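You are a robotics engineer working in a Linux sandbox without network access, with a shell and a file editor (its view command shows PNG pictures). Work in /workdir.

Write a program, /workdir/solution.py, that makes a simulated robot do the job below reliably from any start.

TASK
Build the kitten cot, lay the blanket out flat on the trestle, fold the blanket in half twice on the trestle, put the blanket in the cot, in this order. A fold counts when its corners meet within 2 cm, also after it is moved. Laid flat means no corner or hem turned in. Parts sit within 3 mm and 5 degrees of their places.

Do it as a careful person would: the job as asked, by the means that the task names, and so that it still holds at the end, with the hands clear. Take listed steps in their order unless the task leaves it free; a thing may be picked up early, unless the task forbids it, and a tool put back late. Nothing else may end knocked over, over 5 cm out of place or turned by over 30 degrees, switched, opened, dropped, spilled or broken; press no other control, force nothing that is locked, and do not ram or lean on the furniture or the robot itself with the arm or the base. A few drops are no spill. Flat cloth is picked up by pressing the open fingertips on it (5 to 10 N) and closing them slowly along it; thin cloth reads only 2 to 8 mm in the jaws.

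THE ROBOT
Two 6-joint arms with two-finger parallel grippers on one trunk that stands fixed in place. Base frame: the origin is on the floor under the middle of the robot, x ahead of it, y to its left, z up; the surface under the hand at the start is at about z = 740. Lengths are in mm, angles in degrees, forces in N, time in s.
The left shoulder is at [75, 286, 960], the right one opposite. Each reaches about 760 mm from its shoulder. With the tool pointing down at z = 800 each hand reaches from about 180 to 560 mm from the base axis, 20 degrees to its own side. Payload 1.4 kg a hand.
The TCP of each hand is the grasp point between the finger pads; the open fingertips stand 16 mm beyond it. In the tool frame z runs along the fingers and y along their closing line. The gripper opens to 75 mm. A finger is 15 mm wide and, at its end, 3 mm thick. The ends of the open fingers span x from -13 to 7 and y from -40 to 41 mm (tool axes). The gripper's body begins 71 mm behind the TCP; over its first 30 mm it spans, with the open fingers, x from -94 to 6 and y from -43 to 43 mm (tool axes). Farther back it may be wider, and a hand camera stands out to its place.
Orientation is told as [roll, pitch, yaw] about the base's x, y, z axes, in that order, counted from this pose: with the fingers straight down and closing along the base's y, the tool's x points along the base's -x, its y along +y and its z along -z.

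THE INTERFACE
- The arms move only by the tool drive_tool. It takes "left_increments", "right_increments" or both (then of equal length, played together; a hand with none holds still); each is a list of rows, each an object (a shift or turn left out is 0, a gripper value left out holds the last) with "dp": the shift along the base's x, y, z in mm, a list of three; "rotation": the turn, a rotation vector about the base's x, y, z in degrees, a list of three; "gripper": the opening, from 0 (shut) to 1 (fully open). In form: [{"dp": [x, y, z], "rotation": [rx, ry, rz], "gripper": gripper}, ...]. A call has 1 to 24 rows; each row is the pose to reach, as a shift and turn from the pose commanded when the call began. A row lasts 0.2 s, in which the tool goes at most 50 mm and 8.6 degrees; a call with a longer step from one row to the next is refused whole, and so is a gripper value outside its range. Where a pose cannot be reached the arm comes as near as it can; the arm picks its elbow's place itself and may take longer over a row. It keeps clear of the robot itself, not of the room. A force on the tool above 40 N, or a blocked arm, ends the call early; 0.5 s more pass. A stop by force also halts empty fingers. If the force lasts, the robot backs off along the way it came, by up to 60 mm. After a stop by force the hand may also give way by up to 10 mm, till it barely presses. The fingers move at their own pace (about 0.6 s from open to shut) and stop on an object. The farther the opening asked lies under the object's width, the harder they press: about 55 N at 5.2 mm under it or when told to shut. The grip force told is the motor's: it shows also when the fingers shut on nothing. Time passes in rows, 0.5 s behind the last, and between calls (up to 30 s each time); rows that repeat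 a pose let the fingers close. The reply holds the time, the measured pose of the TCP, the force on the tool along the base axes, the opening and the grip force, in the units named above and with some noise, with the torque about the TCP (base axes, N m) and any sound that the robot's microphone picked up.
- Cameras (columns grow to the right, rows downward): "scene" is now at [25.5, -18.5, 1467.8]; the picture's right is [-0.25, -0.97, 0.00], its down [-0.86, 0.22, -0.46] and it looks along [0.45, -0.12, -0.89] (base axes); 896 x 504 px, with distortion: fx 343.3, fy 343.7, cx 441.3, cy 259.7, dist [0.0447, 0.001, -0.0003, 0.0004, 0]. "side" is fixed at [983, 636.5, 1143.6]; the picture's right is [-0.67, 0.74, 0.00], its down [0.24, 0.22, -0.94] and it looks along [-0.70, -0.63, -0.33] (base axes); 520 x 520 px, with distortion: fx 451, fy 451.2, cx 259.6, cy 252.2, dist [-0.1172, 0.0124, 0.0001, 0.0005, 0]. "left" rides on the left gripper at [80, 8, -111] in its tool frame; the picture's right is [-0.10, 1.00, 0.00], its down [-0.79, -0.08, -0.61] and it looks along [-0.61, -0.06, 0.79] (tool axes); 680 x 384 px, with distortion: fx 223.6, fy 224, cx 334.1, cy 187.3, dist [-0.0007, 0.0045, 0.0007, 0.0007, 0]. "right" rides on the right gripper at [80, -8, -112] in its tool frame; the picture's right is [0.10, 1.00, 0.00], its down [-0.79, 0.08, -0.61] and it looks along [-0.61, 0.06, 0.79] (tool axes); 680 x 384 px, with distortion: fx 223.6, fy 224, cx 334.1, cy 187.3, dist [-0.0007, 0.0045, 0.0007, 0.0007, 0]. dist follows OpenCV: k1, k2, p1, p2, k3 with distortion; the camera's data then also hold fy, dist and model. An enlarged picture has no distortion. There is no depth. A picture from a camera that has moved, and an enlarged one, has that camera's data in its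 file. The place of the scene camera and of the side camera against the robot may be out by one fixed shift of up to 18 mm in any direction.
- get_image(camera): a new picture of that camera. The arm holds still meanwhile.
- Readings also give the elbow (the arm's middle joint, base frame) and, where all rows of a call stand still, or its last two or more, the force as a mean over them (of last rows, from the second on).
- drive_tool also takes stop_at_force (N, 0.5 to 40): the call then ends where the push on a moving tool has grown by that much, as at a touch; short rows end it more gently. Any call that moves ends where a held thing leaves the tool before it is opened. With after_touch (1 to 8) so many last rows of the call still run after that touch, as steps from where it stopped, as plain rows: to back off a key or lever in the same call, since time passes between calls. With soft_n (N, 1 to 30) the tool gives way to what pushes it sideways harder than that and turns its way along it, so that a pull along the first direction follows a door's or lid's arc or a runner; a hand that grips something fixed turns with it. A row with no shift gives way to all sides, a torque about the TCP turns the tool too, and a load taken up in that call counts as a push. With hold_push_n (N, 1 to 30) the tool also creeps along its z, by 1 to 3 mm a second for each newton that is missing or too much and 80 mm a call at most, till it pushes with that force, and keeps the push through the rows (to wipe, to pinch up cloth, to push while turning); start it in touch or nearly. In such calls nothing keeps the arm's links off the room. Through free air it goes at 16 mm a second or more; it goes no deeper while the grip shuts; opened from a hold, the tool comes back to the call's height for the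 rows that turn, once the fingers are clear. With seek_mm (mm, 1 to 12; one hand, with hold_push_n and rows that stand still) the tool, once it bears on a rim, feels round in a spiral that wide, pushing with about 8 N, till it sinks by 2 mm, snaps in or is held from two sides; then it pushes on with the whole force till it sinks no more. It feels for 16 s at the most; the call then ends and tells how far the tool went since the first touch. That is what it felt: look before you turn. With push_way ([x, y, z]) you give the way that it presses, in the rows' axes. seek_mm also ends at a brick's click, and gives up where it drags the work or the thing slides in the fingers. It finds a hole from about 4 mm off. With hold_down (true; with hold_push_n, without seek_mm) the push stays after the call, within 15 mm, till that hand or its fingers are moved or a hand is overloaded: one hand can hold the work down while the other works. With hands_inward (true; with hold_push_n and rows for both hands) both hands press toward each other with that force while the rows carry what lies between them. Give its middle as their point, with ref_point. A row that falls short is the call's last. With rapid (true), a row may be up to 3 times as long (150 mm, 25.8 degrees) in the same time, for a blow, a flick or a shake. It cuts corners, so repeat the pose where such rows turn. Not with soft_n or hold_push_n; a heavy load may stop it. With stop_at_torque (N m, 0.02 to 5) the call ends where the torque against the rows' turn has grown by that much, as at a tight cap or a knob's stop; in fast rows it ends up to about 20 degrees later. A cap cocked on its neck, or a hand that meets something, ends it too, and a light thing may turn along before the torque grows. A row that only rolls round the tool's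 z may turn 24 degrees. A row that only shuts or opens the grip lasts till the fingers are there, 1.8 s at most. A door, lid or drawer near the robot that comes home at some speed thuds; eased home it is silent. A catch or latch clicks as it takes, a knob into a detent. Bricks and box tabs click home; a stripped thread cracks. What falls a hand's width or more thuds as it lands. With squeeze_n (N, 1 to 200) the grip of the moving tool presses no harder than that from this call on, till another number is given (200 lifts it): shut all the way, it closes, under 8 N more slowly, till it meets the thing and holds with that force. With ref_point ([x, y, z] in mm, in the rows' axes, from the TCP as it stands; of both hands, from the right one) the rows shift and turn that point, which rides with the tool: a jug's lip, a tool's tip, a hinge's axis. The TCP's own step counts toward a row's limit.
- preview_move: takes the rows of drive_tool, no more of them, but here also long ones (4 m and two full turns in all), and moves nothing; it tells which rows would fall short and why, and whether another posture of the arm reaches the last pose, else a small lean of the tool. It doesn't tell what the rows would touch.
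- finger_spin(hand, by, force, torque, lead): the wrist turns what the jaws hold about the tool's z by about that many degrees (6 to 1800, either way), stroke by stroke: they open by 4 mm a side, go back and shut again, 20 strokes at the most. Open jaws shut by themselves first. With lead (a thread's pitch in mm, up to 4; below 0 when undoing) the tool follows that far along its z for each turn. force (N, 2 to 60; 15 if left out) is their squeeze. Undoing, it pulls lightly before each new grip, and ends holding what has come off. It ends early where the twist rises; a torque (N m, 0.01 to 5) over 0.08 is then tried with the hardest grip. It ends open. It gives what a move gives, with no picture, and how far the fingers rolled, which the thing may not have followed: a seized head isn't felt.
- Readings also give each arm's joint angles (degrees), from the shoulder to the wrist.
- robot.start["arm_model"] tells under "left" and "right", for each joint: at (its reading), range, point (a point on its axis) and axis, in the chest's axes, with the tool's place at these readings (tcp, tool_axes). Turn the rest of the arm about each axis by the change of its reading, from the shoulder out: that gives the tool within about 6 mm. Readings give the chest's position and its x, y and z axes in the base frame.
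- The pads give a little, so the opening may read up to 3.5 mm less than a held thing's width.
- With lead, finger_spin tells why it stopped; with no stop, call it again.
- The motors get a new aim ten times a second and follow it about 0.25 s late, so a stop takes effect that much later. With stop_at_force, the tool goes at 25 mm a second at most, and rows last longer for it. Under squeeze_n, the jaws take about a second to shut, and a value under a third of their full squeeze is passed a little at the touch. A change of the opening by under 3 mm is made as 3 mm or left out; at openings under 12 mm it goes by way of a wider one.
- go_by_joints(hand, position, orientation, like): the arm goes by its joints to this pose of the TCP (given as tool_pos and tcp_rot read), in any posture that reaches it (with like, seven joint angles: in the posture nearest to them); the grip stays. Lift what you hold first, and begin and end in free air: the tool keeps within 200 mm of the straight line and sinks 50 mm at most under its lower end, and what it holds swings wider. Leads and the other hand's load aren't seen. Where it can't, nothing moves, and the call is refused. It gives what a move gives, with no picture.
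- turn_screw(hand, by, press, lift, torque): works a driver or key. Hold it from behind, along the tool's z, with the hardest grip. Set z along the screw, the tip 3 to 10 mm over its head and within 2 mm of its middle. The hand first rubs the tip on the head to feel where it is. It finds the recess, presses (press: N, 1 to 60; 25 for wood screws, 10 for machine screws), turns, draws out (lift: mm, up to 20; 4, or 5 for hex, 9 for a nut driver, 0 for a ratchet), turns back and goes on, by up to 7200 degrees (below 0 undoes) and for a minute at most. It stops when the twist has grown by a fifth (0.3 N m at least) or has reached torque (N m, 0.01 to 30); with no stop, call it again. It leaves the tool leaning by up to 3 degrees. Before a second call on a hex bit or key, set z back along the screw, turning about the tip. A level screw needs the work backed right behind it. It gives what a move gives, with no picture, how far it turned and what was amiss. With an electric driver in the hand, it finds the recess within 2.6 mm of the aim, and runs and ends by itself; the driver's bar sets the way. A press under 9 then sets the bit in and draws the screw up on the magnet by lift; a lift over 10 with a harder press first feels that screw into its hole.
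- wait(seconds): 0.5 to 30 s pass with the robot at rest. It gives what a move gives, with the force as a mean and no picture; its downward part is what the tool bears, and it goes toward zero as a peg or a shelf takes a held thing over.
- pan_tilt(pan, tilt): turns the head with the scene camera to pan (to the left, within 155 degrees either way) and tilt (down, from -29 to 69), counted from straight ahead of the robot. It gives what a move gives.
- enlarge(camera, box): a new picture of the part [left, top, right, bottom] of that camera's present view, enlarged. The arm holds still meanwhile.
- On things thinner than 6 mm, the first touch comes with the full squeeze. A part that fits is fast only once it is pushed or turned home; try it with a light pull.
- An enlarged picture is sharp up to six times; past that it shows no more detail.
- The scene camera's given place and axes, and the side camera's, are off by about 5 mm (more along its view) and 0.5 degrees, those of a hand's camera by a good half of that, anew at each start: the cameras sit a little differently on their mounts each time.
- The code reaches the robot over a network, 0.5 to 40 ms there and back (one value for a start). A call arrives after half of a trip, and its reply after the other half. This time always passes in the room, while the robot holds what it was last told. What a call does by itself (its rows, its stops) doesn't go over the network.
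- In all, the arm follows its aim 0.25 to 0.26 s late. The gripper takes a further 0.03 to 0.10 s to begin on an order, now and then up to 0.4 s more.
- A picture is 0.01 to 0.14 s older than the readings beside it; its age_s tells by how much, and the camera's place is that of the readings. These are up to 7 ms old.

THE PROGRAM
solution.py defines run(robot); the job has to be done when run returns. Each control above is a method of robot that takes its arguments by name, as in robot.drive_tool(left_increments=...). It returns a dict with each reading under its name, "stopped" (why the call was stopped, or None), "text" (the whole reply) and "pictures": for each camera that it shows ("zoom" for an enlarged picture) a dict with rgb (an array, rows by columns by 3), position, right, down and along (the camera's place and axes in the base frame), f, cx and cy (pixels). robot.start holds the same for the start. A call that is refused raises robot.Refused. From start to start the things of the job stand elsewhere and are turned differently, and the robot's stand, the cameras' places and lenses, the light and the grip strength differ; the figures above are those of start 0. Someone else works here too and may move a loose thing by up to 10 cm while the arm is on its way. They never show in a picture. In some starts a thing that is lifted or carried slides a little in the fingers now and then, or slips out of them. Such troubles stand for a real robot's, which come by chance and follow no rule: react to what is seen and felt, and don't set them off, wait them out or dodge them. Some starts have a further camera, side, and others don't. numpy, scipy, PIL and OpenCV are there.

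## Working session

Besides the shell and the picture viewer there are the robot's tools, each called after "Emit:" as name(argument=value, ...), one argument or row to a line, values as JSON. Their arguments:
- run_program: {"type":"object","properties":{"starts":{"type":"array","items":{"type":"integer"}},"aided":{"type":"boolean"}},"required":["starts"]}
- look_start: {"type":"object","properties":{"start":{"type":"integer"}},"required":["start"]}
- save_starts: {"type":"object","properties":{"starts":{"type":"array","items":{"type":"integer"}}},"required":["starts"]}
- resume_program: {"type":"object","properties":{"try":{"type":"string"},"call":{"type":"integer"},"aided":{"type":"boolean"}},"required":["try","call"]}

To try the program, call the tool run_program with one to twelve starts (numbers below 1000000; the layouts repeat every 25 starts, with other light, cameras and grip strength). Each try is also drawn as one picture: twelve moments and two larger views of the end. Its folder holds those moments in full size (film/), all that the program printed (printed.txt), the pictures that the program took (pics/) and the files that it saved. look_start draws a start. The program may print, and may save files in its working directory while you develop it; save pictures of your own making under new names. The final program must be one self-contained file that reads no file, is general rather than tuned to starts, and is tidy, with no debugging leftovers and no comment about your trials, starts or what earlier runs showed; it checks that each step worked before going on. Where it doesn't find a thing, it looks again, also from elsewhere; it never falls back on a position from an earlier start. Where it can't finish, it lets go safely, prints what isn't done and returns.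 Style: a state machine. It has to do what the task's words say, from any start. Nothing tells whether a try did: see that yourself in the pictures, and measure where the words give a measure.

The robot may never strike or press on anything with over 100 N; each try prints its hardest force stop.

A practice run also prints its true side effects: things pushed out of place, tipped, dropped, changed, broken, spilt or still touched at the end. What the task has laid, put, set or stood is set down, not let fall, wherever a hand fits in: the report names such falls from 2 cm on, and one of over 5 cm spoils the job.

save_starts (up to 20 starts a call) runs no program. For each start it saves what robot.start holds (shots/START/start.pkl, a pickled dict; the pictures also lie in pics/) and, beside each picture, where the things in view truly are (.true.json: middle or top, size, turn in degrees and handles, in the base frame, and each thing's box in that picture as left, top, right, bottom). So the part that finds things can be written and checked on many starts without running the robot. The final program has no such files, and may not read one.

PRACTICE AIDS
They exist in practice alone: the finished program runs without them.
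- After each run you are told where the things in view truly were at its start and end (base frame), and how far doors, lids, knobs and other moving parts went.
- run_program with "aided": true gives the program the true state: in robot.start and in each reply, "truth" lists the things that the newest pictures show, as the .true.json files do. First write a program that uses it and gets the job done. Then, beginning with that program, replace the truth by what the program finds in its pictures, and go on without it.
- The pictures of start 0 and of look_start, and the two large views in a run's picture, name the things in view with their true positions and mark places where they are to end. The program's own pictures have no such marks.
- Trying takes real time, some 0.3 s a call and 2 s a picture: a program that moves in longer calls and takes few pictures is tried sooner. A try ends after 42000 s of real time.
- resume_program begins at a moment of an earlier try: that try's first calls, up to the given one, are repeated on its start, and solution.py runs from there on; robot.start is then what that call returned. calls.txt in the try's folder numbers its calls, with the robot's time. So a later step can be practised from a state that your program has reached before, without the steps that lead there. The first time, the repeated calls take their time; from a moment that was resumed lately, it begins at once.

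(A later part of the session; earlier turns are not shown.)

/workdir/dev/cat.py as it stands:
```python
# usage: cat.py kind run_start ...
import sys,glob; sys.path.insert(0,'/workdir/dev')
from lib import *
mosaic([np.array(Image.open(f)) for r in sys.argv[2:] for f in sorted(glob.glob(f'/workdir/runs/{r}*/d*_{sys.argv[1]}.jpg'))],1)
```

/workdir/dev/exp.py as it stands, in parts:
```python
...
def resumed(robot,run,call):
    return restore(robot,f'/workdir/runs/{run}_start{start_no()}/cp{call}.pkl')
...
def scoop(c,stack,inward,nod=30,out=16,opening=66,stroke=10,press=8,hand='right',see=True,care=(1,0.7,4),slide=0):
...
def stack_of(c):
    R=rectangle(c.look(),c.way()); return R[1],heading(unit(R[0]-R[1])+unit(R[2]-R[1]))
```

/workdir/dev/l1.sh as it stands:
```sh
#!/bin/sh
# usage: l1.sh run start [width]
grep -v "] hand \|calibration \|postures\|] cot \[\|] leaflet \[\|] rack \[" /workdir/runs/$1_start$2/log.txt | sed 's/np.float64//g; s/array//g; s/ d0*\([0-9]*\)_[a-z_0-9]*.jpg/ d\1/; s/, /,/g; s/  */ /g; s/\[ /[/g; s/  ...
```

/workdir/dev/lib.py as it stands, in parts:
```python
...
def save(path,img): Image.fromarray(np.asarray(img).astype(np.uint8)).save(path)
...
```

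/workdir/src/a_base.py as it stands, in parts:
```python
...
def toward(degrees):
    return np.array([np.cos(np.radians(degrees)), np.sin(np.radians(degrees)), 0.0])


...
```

View /tmp/m.png

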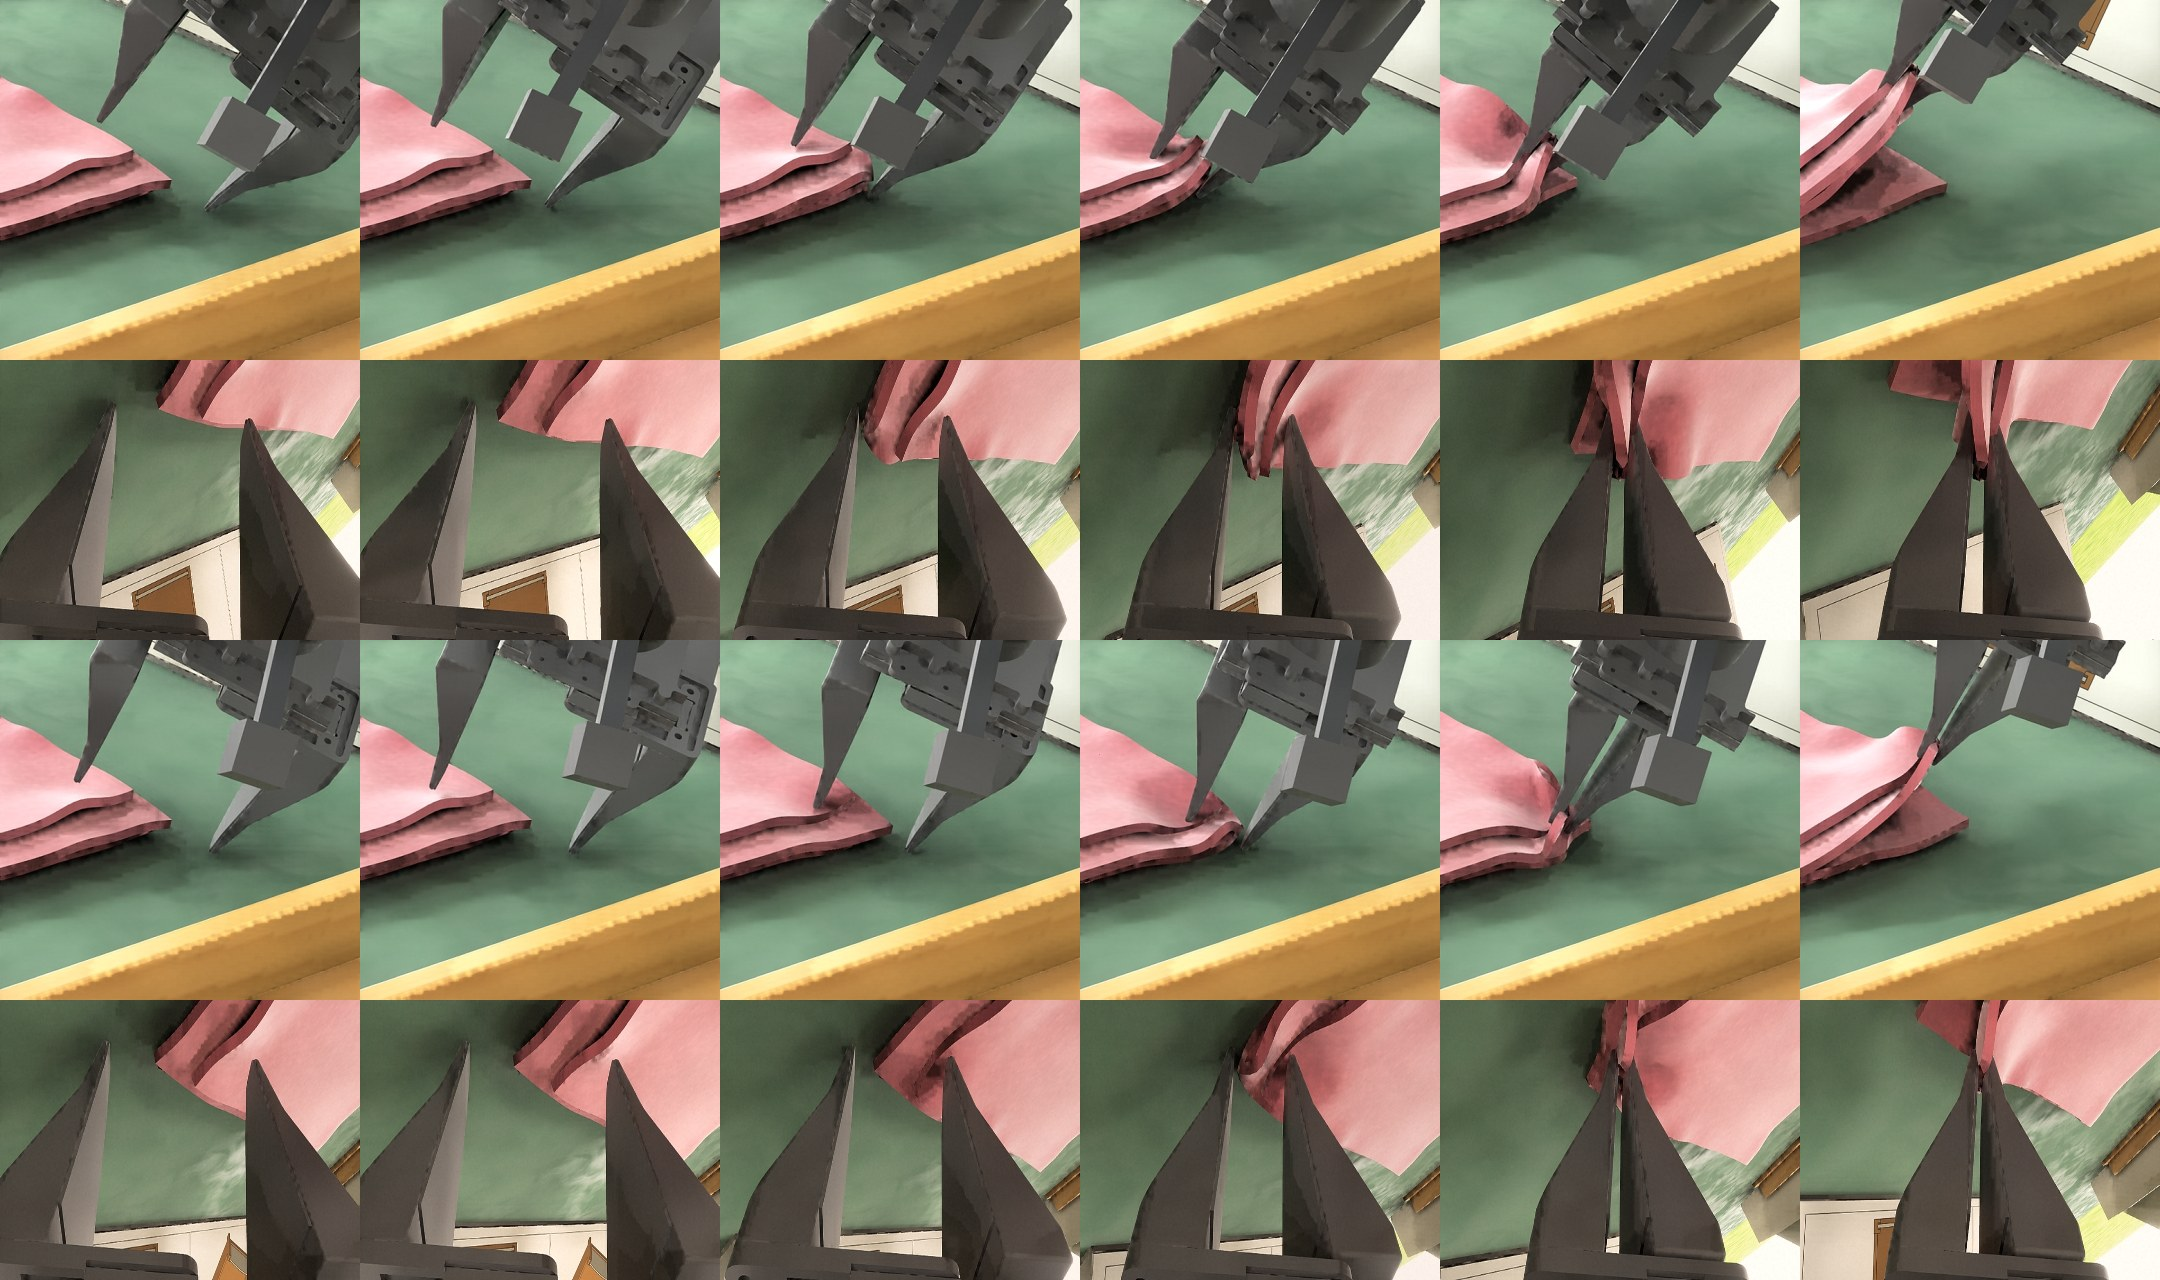

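```bash
cd /workdir && cat >> dev/exp.py <<'EOF'
def cross(c,d,twist=-90,**k):
    s,i=stack_of(c); scoop(c,s+d*toward(i),i+twist,nod=0,out=37,opening=74,stroke=37,**k)
EOF
cat > dev/queue.txt <<'EOF'
g,sc,b,c,home=resumed(robot,'025',37); cross(c,33)
g,sc,b,c,home=resumed(robot,'025',37); cross(c,58)
g,sc,b,c,home=resumed(robot,'025',37); cross(c,68,0)
EOF
```

```text
(no output)
```

Emit:
resume_program(
  try="025_start1",
  call=114,
  aided=true,
)

```text
start 1: the program ran to its end; ended at 245 s after 14 calls; force stops 0; side effects: kb blanket is still touched; picture: runs/029_start1/film.png
truly, at the start (base frame, mm): headboard middle [470.0, 336.0, 820.0], turned 25.0 degrees; footboard middle [492.0, 290.0, 781.0], turned 25.0 degrees; blanket middle [458.0, -65.0, 763.0], its own corners [[430.0, 16.0, 743.0], [577.0, 16.0, 752.0], [407.0, -172.0, 749.0], [282.0, -104.0, 743.0]], 25% lying open; trestle top [580.0, -50.0, 740.0], turned -90.0 degrees; cot top [435.0, -470.0, 768.0], turned -90.0 degrees; board rack middle [481.0, 313.0, 753.0], turned 25.0 degrees; kitten cot middle [435.0, -470.0, 782.0], turned -90.0 degrees
truly, at the end (base frame, mm): headboard middle [470.0, 336.0, 820.0], turned 25.0 degrees; footboard middle [492.0, 290.0, 781.0], turned 25.0 degrees; blanket middle [427.0, -98.0, 752.0], its own corners [[511.0, -207.0, 777.0], [518.0, -223.0, 753.0], [521.0, -215.0, 759.0], [510.0, -212.0, 743.0]], 26% lying open; trestle top [580.0, -50.0, 740.0], turned -90.0 degrees; cot top [441.0, -517.0, 768.0], turned -91.0 degrees; cot leaflet middle [759.0, -4.0, 873.0], turned -89.0 degrees; kitten cot middle [441.0, -517.0, 782.0], turned -91.0 degrees; board rack middle [481.0, 313.0, 753.0], turned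 25.0 degrees
```

Emit:
resume_program(
  try="025_start1",
  call=114,
  aided=true,
)

```text
start 1: the program ran to its end; ended at 247 s after 17 calls; force stops 0; side effects: kb blanket is still touched; picture: runs/030_start1/film.png
truly, at the start (base frame, mm): headboard middle [470.0, 336.0, 820.0], turned 25.0 degrees; footboard middle [492.0, 290.0, 781.0], turned 25.0 degrees; blanket middle [458.0, -65.0, 763.0], its own corners [[430.0, 16.0, 743.0], [577.0, 16.0, 752.0], [407.0, -172.0, 749.0], [282.0, -104.0, 743.0]], 25% lying open; trestle top [580.0, -50.0, 740.0], turned -90.0 degrees; cot top [435.0, -470.0, 768.0], turned -90.0 degrees; board rack middle [481.0, 313.0, 753.0], turned 25.0 degrees; kitten cot middle [435.0, -470.0, 782.0], turned -90.0 degrees
truly, at the end (base frame, mm): headboard middle [470.0, 336.0, 820.0], turned 25.0 degrees; footboard middle [492.0, 290.0, 781.0], turned 25.0 degrees; blanket middle [431.0, -103.0, 759.0], its own corners [[508.0, -202.0, 813.0], [517.0, -219.0, 809.0], [520.0, -214.0, 805.0], [517.0, -214.0, 768.0]], 23% lying open; trestle top [580.0, -50.0, 740.0], turned -90.0 degrees; cot top [441.0, -517.0, 768.0], turned -91.0 degrees; cot leaflet middle [759.0, -4.0, 873.0], turned -89.0 degrees; kitten cot middle [441.0, -517.0, 782.0], turned -91.0 degrees; board rack middle [481.0, 313.0, 753.0], turned 25.0 degrees
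```

Emit:
resume_program(
  try="025_start1",
  call=114,
  aided=true,
)

```text
start 1: the program ran to its end; ended at 255 s after 19 calls; force stops 0; side effects: kb blanket is still touched; picture: runs/031_start1/film.png
truly, at the start (base frame, mm): headboard middle [470.0, 336.0, 820.0], turned 25.0 degrees; footboard middle [492.0, 290.0, 781.0], turned 25.0 degrees; blanket middle [458.0, -65.0, 763.0], its own corners [[430.0, 16.0, 743.0], [577.0, 16.0, 752.0], [407.0, -172.0, 749.0], [282.0, -104.0, 743.0]], 25% lying open; trestle top [580.0, -50.0, 740.0], turned -90.0 degrees; cot top [435.0, -470.0, 768.0], turned -90.0 degrees; board rack middle [481.0, 313.0, 753.0], turned 25.0 degrees; kitten cot middle [435.0, -470.0, 782.0], turned -90.0 degrees
truly, at the end (base frame, mm): headboard middle [470.0, 336.0, 820.0], turned 25.0 degrees; footboard middle [492.0, 290.0, 781.0], turned 25.0 degrees; blanket middle [438.0, -109.0, 756.0], its own corners [[490.0, -177.0, 783.0], [502.0, -192.0, 773.0], [503.0, -187.0, 761.0], [531.0, -215.0, 743.0]], 25% lying open; trestle top [580.0, -50.0, 740.0], turned -90.0 degrees; cot top [441.0, -517.0, 768.0], turned -91.0 degrees; cot leaflet middle [759.0, -4.0, 873.0], turned -89.0 degrees; kitten cot middle [441.0, -517.0, 782.0], turned -91.0 degrees
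```

```bash
cd /workdir && for r in 029 030 031; do dev/l1.sh $r 1 330 | grep -v "blanket\|^END\|scoop d"; done; python3 dev/cat.py scoop 029 030 031; python3 -c "
from PIL import Image
i=Image.open('/tmp/m.png'); i.resize((i.width*2//3,i.height*2//3),Image.LANCZOS).save('/tmp/m.png')"
```

```text
BEGIN Sun Jan 3 13:29:51 2027 g,sc,b,c,home=resumed(robot,'025',37); cross(c,33)
way 2.842170943040401e-14 [-0.1 0.1 -1.]
pressed gap 74.2 outer [-1. -2. -5.] nod 0 C [[44,-13,7],[37,-21,12],[28,-24,15],[40,-6,25]]
closing gap 47.7 outer [11. -1. -4.] nod -1 C [[26,-13,7],[19,-20,14],[12,-22,17],[26,-6,31]]
closing gap 29.1 outer [19. -2. -5.] nod -1 C [[12,-7,7],[16,-16,23],[10,-19,25],[16,-2,38]]
 # 12 drive_tool 244.1 ['stopped in row 1 (right hand): the held thing left the tool; the commanded pose is now the measured one']
13 244s stand left True ((0.37416573867742436),(0.0)) 
14 245s stand right True ((0.4472135954999579),(0.10000000000000003)) 
EXC Stopped('stopped in row 1 (right hand): the held thing left the tool; the commanded pose is now the measured one') [('run',5),('<module>',1),('cross',47),('scoop',41),('move',153),('play',115),('_send',138)]
BEGIN Sun Jan 3 13:31:45 2027 g,sc,b,c,home=resumed(robot,'025',37); cross(c,58)
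way -7.105427357601002e-14 [-0.1 0.1 -1.]
pressed gap 74.2 outer [1. -3. 3.] nod 0 C [[42,-38,0],[35,-45,5],[27,-48,8],[42,-29,18]]
closing gap 47.7 outer [19. -2. 2.] nod 1 C [[21,-39,0],[20,-42,22],[12,-43,27],[27,-26,32]]
closing gap 28.8 outer [31. -2. 3.] nod 2 C [[6,-39,0],[16,-41,26],[9,-40,32],[22,-23,38]]
closing gap 11.5 outer [40. -2. 3.] nod 2 C [[1,-42,2],[4,-40,30],[0,-41,33],[4,-23,38]]
lifted gap 11.5 outer [32. 3. 39.] nod 0 C [[2,-39,-11],[5,-42,25],[0,-43,29],[4,-25,33]]
BEGIN Sun Jan 3 13:34:10 2027 g,sc,b,c,home=resumed(robot,'025',37); cross(c,68,0)
way -8.526512829121202e-14 [-0.1 -0.1 -1.]
pressed gap 74.2 outer [0. -1. 6.] nod 0 C [[-13,-5,-4],[-20,0,-3],[-24,10,2],[-6,-2,3]]
closing gap 48.0 outer [17. 0. 5.] nod 1 C [[-5,-6,-4],[-10,0,-3],[-22,0,1],[-1,-2,6]]
closing gap 28.8 outer [29. 1. 5.] nod 1 C [[-8,-7,-4],[-13,0,-2],[-22,0,2],[-1,-3,6]]
closing gap 9.3 outer [41. 0. 5.] nod 2 C [[-27,-3,-2],[-21,-2,2],[-22,-1,8],[-1,-3,6]]
lifted gap 9.0 outer [38. 0. 40.] nod 1 C [[-58,-7,-36],[-18,-6,-18],[-21,-2,-6],[-2,-4,3]]
```

View /tmp/m.png

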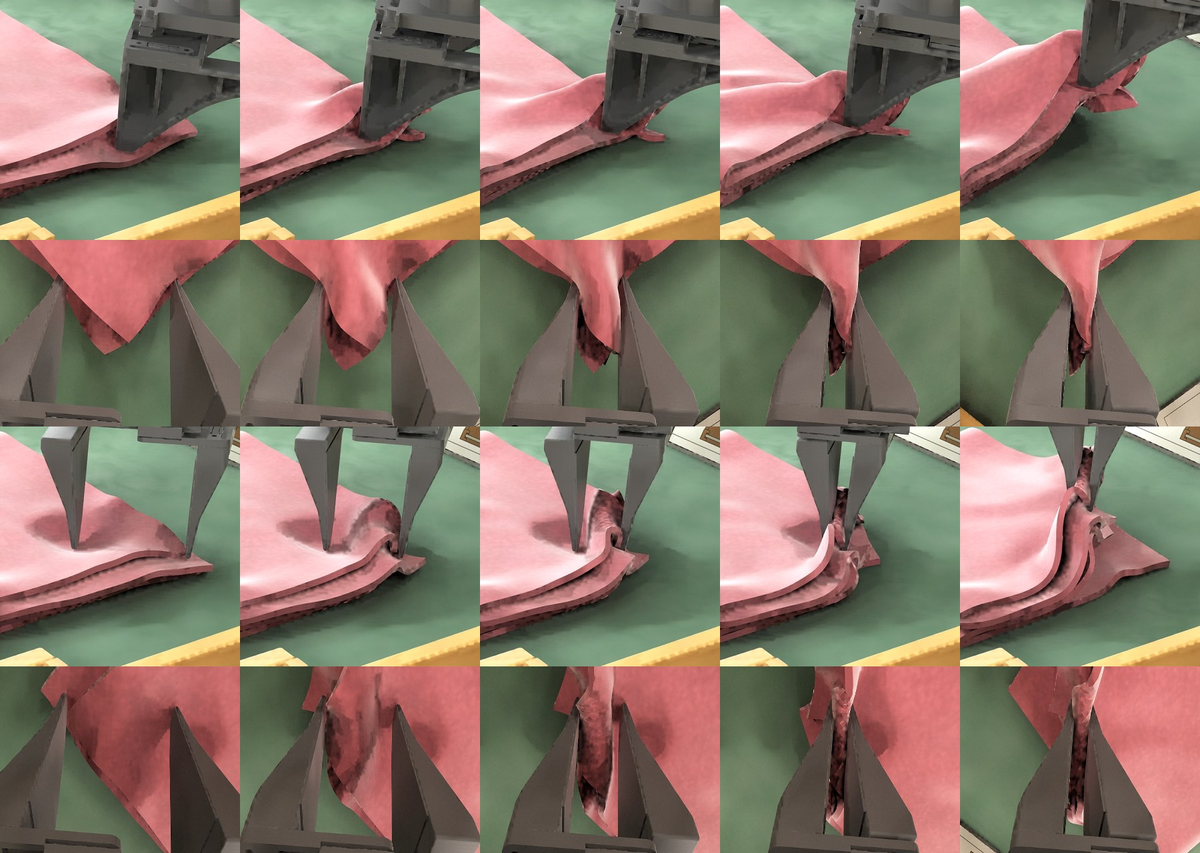

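```bash
cd /workdir && cat >> dev/exp.py <<'EOF'
def edge(c,which,aside,out,nod=5,follow=0.5,**k):
    s,i=stack_of(c); scoop(c,s+aside*toward(i-45*which),i+45*which,nod=nod,out=out,opening=74,stroke=37*(1+follow),**k)
EOF
cat > dev/queue.txt <<'EOF'
g,sc,b,c,home=resumed(robot,'025',37); edge(c,1,42,10)
g,sc,b,c,home=resumed(robot,'025',37); edge(c,1,42,-22,0,0)
g,sc,b,c,home=resumed(robot,'025',37); edge(c,-1,28,4)
EOF
cat > dev/sc.sh <<'EOF'
#!/bin/sh
cd /workdir; for r in $*; do dev/l1.sh $r '*' 330 | grep -v "s blanket\|^END\|scoop d"; done; python3 dev/cat.py scoop $*; python3 -c "
from PIL import Image
i=Image.open('/tmp/m.png'); i.resize((i.width*3//5,i.height*3//5),Image.LANCZOS).save('/tmp/m.png')"
EOF
chmod +x dev/sc.sh
```

```text
(no output)
```

Emit:
resume_program(
  try="025_start1",
  call=114,
  aided=true,
)

```text
start 1: the program ran to its end; ended at 255 s after 20 calls; force stops 0; side effects: kb blanket is still touched; picture: runs/032_start1/film.png
truly, at the start (base frame, mm): headboard middle [470.0, 336.0, 820.0], turned 25.0 degrees; footboard middle [492.0, 290.0, 781.0], turned 25.0 degrees; blanket middle [458.0, -65.0, 763.0], its own corners [[430.0, 16.0, 743.0], [577.0, 16.0, 752.0], [407.0, -172.0, 749.0], [282.0, -104.0, 743.0]], 25% lying open; trestle top [580.0, -50.0, 740.0], turned -90.0 degrees; cot top [435.0, -470.0, 768.0], turned -90.0 degrees; board rack middle [481.0, 313.0, 753.0], turned 25.0 degrees; kitten cot middle [435.0, -470.0, 782.0], turned -90.0 degrees
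truly, at the end (base frame, mm): headboard middle [470.0, 336.0, 820.0], turned 25.0 degrees; footboard middle [492.0, 290.0, 781.0], turned 25.0 degrees; blanket middle [431.0, -102.0, 757.0], its own corners [[485.0, -210.0, 818.0], [500.0, -223.0, 794.0], [490.0, -217.0, 781.0], [535.0, -211.0, 743.0]], 26% lying open; trestle top [580.0, -50.0, 740.0], turned -90.0 degrees; cot top [441.0, -517.0, 768.0], turned -91.0 degrees; cot leaflet middle [759.0, -4.0, 873.0], turned -89.0 degrees; kitten cot middle [441.0, -517.0, 782.0], turned -91.0 degrees
```

Emit:
resume_program(
  try="025_start1",
  call=114,
  aided=true,
)

```text
start 1: the program ran to its end; ended at 256 s after 20 calls; force stops 0; side effects: kb blanket is still touched; picture: runs/033_start1/film.png
truly, at the start (base frame, mm): headboard middle [470.0, 336.0, 820.0], turned 25.0 degrees; footboard middle [492.0, 290.0, 781.0], turned 25.0 degrees; blanket middle [458.0, -65.0, 763.0], its own corners [[430.0, 16.0, 743.0], [577.0, 16.0, 752.0], [407.0, -172.0, 749.0], [282.0, -104.0, 743.0]], 25% lying open; trestle top [580.0, -50.0, 740.0], turned -90.0 degrees; cot top [435.0, -470.0, 768.0], turned -90.0 degrees; board rack middle [481.0, 313.0, 753.0], turned 25.0 degrees; kitten cot middle [435.0, -470.0, 782.0], turned -90.0 degrees
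truly, at the end (base frame, mm): headboard middle [470.0, 336.0, 820.0], turned 25.0 degrees; footboard middle [492.0, 290.0, 781.0], turned 25.0 degrees; blanket middle [432.0, -106.0, 757.0], its own corners [[479.0, -210.0, 779.0], [491.0, -234.0, 763.0], [482.0, -225.0, 752.0], [479.0, -213.0, 743.0]], 23% lying open; trestle top [580.0, -50.0, 740.0], turned -90.0 degrees; cot top [441.0, -517.0, 768.0], turned -91.0 degrees; kitten cot middle [441.0, -517.0, 782.0], turned -91.0 degrees; cot leaflet middle [759.0, -4.0, 873.0], turned -89.0 degrees
```

Emit:
resume_program(
  try="025_start1",
  call=114,
  aided=true,
)

```text
start 1: the program ran to its end; ended at 246 s after 17 calls; force stops 0; side effects: kb blanket is still touched; picture: runs/034_start1/film.png
truly, at the start (base frame, mm): headboard middle [470.0, 336.0, 820.0], turned 25.0 degrees; footboard middle [492.0, 290.0, 781.0], turned 25.0 degrees; blanket middle [458.0, -65.0, 763.0], its own corners [[430.0, 16.0, 743.0], [577.0, 16.0, 752.0], [407.0, -172.0, 749.0], [282.0, -104.0, 743.0]], 25% lying open; trestle top [580.0, -50.0, 740.0], turned -90.0 degrees; cot top [435.0, -470.0, 768.0], turned -90.0 degrees; board rack middle [481.0, 313.0, 753.0], turned 25.0 degrees; kitten cot middle [435.0, -470.0, 782.0], turned -90.0 degrees
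truly, at the end (base frame, mm): headboard middle [470.0, 336.0, 820.0], turned 25.0 degrees; footboard middle [492.0, 290.0, 781.0], turned 25.0 degrees; blanket middle [430.0, -102.0, 756.0], its own corners [[514.0, -181.0, 815.0], [518.0, -185.0, 794.0], [520.0, -184.0, 781.0], [523.0, -222.0, 743.0]], 24% lying open; trestle top [580.0, -50.0, 740.0], turned -90.0 degrees; cot top [441.0, -517.0, 768.0], turned -91.0 degrees; cot leaflet middle [759.0, -4.0, 873.0], turned -89.0 degrees; kitten cot middle [441.0, -517.0, 782.0], turned -91.0 degrees; board rack middle [481.0, 313.0, 753.0], turned 25.0 degrees
```

```bash
cd /workdir && dev/sc.sh 032 033 034
```

```text
BEGIN Sun Jan 3 13:37:53 2027 g,sc,b,c,home=resumed(robot,'025',37); edge(c,1,42,10)
way 2.842170943040401e-14 [-0.1 0. -1.]
pressed gap 74.2 outer [-1. -2. -0.] nod 5 C [[19,27,3],[18,37,9],[23,46,13],[32,25,29]]
closing gap 46.4 outer [24. -1. 1.] nod 6 C [[-8,26,2],[-5,35,10],[0,45,16],[11,26,35]]
closing gap 27.8 outer [41. -1. 3.] nod 7 C [[-27,26,0],[-4,35,4],[-8,42,20],[8,23,40]]
closing gap 9.6 outer [57. -0. 8.] nod 7 C [[-43,25,-4],[-2,33,5],[-11,39,18],[3,26,42]]
lifted gap 9.3 outer [56. 0. 39.] nod 7 C [[-47,25,-35],[-2,31,2],[-12,37,15],[2,24,39]]
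BEGIN Sun Jan 3 13:39:42 2027 g,sc,b,c,home=resumed(robot,'025',37); edge(c,1,42,-22,0,0)
way 2.842170943040401e-14 [0. 0. -1.]
pressed gap 74.2 outer [-1. -2. 7.] nod 0 C [[-13,27,-5],[-13,37,-2],[-9,46,3],[-5,24,4]]
closing gap 47.7 outer [14. 0. 7.] nod 0 C [[-11,25,-5],[-11,36,-2],[-8,45,2],[-4,23,4]]
closing gap 30.4 outer [22. 0. 7.] nod 0 C [[-16,26,-4],[-16,36,-1],[-12,45,2],[-4,23,3]]
closing gap 15.0 outer [28. 0. 9.] nod 0 C [[-22,26,-6],[-20,36,-2],[-20,44,2],[-2,22,4]]
lifted gap 13.8 outer [34. 3. 38.] nod 1 C [[-1,25,-35],[-4,37,-26],[-13,46,-15],[-1,22,0]]
BEGIN Sun Jan 3 13:42:16 2027 g,sc,b,c,home=resumed(robot,'025',37); edge(c,-1,28,4)
way 5.684341886080802e-14 [0. 0.1 -1.]
pressed gap 74.2 outer [0. -2. -1.] nod 5 C [[20,-18,3],[10,-19,11],[2,-15,18],[27,-12,25]]
closing gap 48.6 outer [21. -2. 0.] nod 6 C [[-5,-17,2],[-4,-17,10],[-2,-14,18],[11,-9,38]]
closing gap 28.5 outer [37. -2. 3.] nod 6 C [[-25,-17,0],[-3,-15,6],[-4,-13,18],[11,-7,42]]
closing gap 9.0 outer [49. -4. 5.] nod 5 C [[-35,-15,-2],[-6,-15,6],[-7,-13,18],[-3,-9,40]]
lifted gap 8.3 outer [53. 2. 38.] nod 5 C [[-44,-18,-35],[-6,-15,2],[-7,-13,15],[-3,-9,36]]
```

View /tmp/m.png

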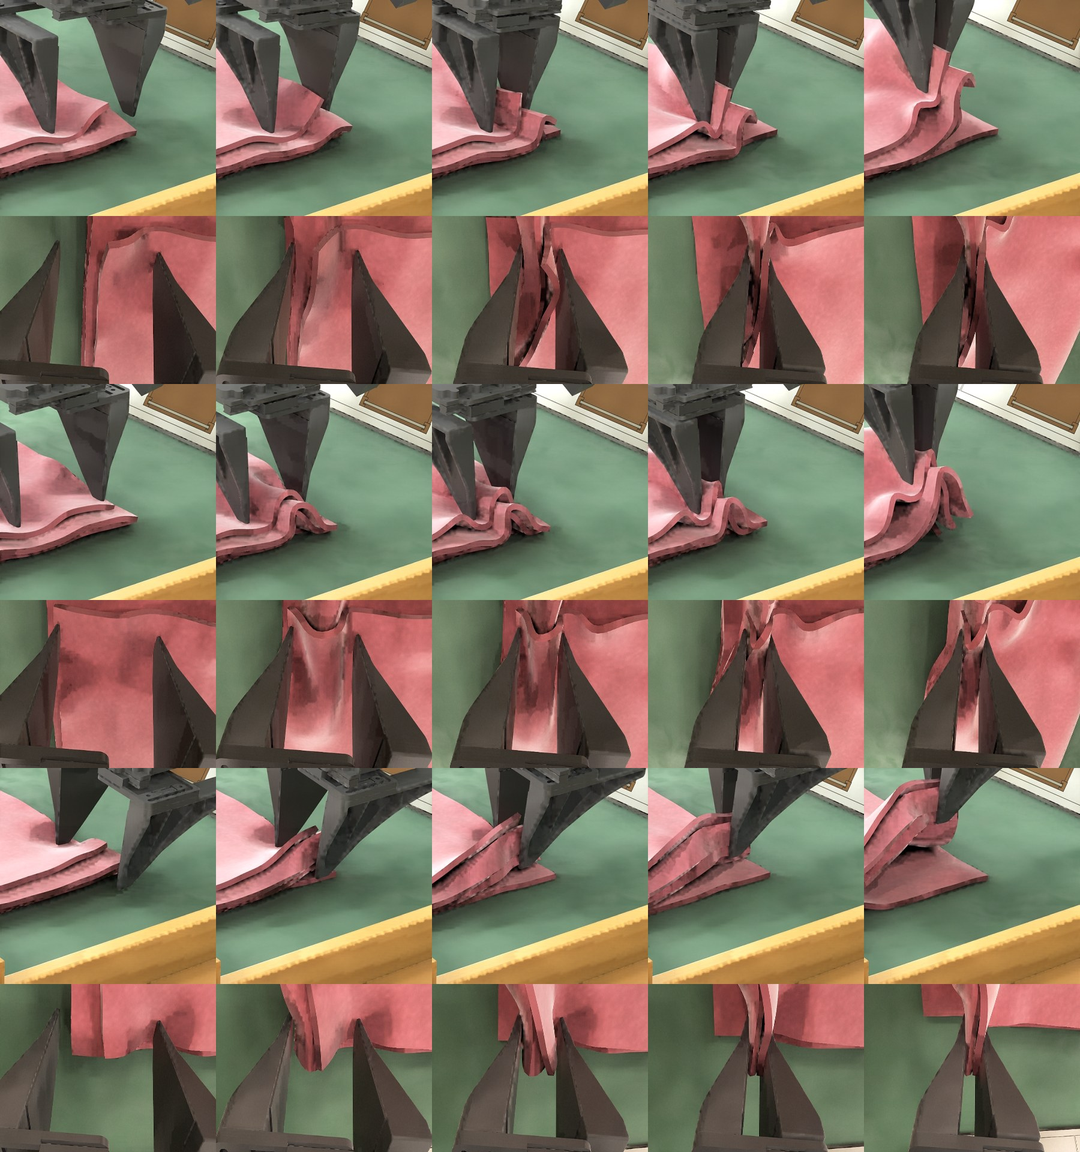

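```bash
cd /workdir && cat > dev/queue.txt <<'EOF'
g,sc,b,c,home=resumed(robot,'025',37); edge(c,1,38,6,16,0)
g,sc,b,c,home=resumed(robot,'025',37); edge(c,-1,28,4,16,0)
g,sc,b,c,home=resumed(robot,'025',37); scoop(c,*stack_of(c),nod=15,out=2,stroke=37,opening=74)
EOF
```

```text
(no output)
```

Emit:
resume_program(
  try="025_start1",
  call=114,
  aided=true,
)

```text
start 1: the program ran to its end; ended at 246 s after 17 calls; force stops 0; side effects: kb blanket is still touched; picture: runs/035_start1/film.png
truly, at the start (base frame, mm): headboard middle [470.0, 336.0, 820.0], turned 25.0 degrees; footboard middle [492.0, 290.0, 781.0], turned 25.0 degrees; blanket middle [458.0, -65.0, 763.0], its own corners [[430.0, 16.0, 743.0], [577.0, 16.0, 752.0], [407.0, -172.0, 749.0], [282.0, -104.0, 743.0]], 25% lying open; trestle top [580.0, -50.0, 740.0], turned -90.0 degrees; cot top [435.0, -470.0, 768.0], turned -90.0 degrees; board rack middle [481.0, 313.0, 753.0], turned 25.0 degrees; kitten cot middle [435.0, -470.0, 782.0], turned -90.0 degrees
truly, at the end (base frame, mm): headboard middle [470.0, 336.0, 820.0], turned 25.0 degrees; footboard middle [492.0, 290.0, 781.0], turned 25.0 degrees; blanket middle [438.0, -103.0, 758.0], its own corners [[507.0, -205.0, 822.0], [505.0, -222.0, 793.0], [503.0, -213.0, 784.0], [501.0, -201.0, 779.0]], 24% lying open; trestle top [580.0, -50.0, 740.0], turned -90.0 degrees; cot top [441.0, -517.0, 768.0], turned -91.0 degrees; cot leaflet middle [759.0, -4.0, 873.0], turned -89.0 degrees; kitten cot middle [441.0, -517.0, 782.0], turned -91.0 degrees; board rack middle [481.0, 313.0, 753.0], turned 25.0 degrees
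```

Emit:
resume_program(
  try="025_start1",
  call=114,
  aided=true,
)

```text
start 1: the program ran to its end; ended at 245 s after 17 calls; force stops 0; side effects: kb blanket is still touched; picture: runs/036_start1/film.png
truly, at the start (base frame, mm): headboard middle [470.0, 336.0, 820.0], turned 25.0 degrees; footboard middle [492.0, 290.0, 781.0], turned 25.0 degrees; blanket middle [458.0, -65.0, 763.0], its own corners [[430.0, 16.0, 743.0], [577.0, 16.0, 752.0], [407.0, -172.0, 749.0], [282.0, -104.0, 743.0]], 25% lying open; trestle top [580.0, -50.0, 740.0], turned -90.0 degrees; cot top [435.0, -470.0, 768.0], turned -90.0 degrees; board rack middle [481.0, 313.0, 753.0], turned 25.0 degrees; kitten cot middle [435.0, -470.0, 782.0], turned -90.0 degrees
truly, at the end (base frame, mm): headboard middle [470.0, 336.0, 820.0], turned 25.0 degrees; footboard middle [492.0, 290.0, 781.0], turned 25.0 degrees; blanket middle [435.0, -115.0, 758.0], its own corners [[515.0, -202.0, 817.0], [521.0, -204.0, 800.0], [519.0, -200.0, 786.0], [517.0, -200.0, 784.0]], 24% lying open; trestle top [580.0, -50.0, 740.0], turned -90.0 degrees; cot top [441.0, -517.0, 768.0], turned -91.0 degrees; cot leaflet middle [759.0, -4.0, 873.0], turned -89.0 degrees; kitten cot middle [441.0, -517.0, 782.0], turned -91.0 degrees; board rack middle [481.0, 313.0, 753.0], turned 25.0 degrees
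```

Emit:
resume_program(
  try="025_start1",
  call=114,
  aided=true,
)

```text
start 1: the program ran to its end; ended at 252 s after 14 calls; force stops 0; side effects: kb blanket is still touched; picture: runs/037_start1/film.png
truly, at the start (base frame, mm): headboard middle [470.0, 336.0, 820.0], turned 25.0 degrees; footboard middle [492.0, 290.0, 781.0], turned 25.0 degrees; blanket middle [458.0, -65.0, 763.0], its own corners [[430.0, 16.0, 743.0], [577.0, 16.0, 752.0], [407.0, -172.0, 749.0], [282.0, -104.0, 743.0]], 25% lying open; trestle top [580.0, -50.0, 740.0], turned -90.0 degrees; cot top [435.0, -470.0, 768.0], turned -90.0 degrees; board rack middle [481.0, 313.0, 753.0], turned 25.0 degrees; kitten cot middle [435.0, -470.0, 782.0], turned -90.0 degrees
truly, at the end (base frame, mm): headboard middle [470.0, 336.0, 820.0], turned 25.0 degrees; footboard middle [492.0, 290.0, 781.0], turned 25.0 degrees; blanket middle [436.0, -109.0, 751.0], its own corners [[511.0, -201.0, 782.0], [506.0, -215.0, 767.0], [512.0, -206.0, 766.0], [529.0, -213.0, 751.0]], 26% lying open; trestle top [580.0, -50.0, 740.0], turned -90.0 degrees; cot top [441.0, -517.0, 768.0], turned -91.0 degrees; cot leaflet middle [759.0, -4.0, 873.0], turned -89.0 degrees; kitten cot middle [441.0, -517.0, 782.0], turned -91.0 degrees; board rack middle [481.0, 313.0, 753.0], turned 25.0 degrees
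```

```bash
cd /workdir && dev/sc.sh 035 036 037
```

```text
BEGIN Sun Jan 3 13:44:48 2027 g,sc,b,c,home=resumed(robot,'025',37); edge(c,1,38,6,16,0)
way -5.684341886080802e-14 [-0.3 0.3 -0.9]
pressed gap 74.2 outer [1. 3. -4.] nod 16 C [[12,18,7],[12,28,12],[16,37,17],[20,16,24]]
closing gap 47.4 outer [10. 5. -4.] nod 15 C [[1,14,6],[0,24,12],[-2,33,24],[0,12,36]]
closing gap 27.8 outer [24. 4. -2.] nod 16 C [[2,14,5],[0,25,11],[-2,34,23],[3,15,49]]
closing gap 11.5 outer [39. 2. 2.] nod 18 C [[1,12,6],[-1,24,11],[-3,33,20],[-5,17,48]]
lifted gap 11.5 outer [39. -2. 36.] nod 18 C [[0,13,2],[-2,25,7],[-4,34,16],[-6,17,45]]
BEGIN Sun Jan 3 13:46:48 2027 g,sc,b,c,home=resumed(robot,'025',37); edge(c,-1,28,4,16,0)
way -4.263256414560601e-14 [0. 0.3 -1.]
pressed gap 74.2 outer [-2. 2. -5.] nod 15 C [[22,-21,7],[12,-22,12],[2,-18,17],[25,-13,25]]
closing gap 47.4 outer [9. 3. -4.] nod 15 C [[0,-20,7],[-3,-21,11],[-2,-17,18],[8,-10,40]]
closing gap 28.5 outer [22. 4. -2.] nod 16 C [[-5,-20,3],[-4,-20,11],[-6,-19,26],[10,-13,45]]
closing gap 9.0 outer [36. 1. 4.] nod 18 C [[-3,-15,7],[-3,-16,10],[-7,-19,24],[-5,-13,41]]
lifted gap 8.6 outer [37. 3. 39.] nod 17 C [[-5,-14,4],[-5,-16,6],[-9,-18,20],[-7,-12,37]]
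BEGIN Sun Jan 3 13:48:15 2027 g,sc,b,c,home=resumed(robot,'025',37); scoop(c,*stack_of(c),nod=15,out=2,stroke=37,opening=74)
way -5.684341886080802e-14 [-0.1 0.3 -1.]
pressed gap 74.2 outer [-2. 2. -4.] nod 14 C [[21,-7,7],[13,0,13],[10,9,18],[28,-2,26]]
closing gap 48.3 outer [11. 2. -4.] nod 15 C [[-1,-8,6],[-2,0,13],[-4,8,19],[8,-3,28]]
closing gap 28.8 outer [25. 2. -1.] nod 16 C [[-2,-8,7],[-2,0,13],[-4,9,20],[0,-6,35]]
 # 12 drive_tool 249.9 ['stopped in row 1 (right hand): the held thing left the tool; the commanded pose is now the measured one']
13 250s stand left True ((0.3741657386773944),(0.0)) 
14 251s stand right True ((2.5670995305986817),(0.3928412776228484)) 
EXC Stopped('stopped in row 1 (right hand): the held thing left the tool; the commanded pose is now the measured one') [('run',5),('<module>',1),('scoop',41),('move',153),('play',115),('_send',138)]
```

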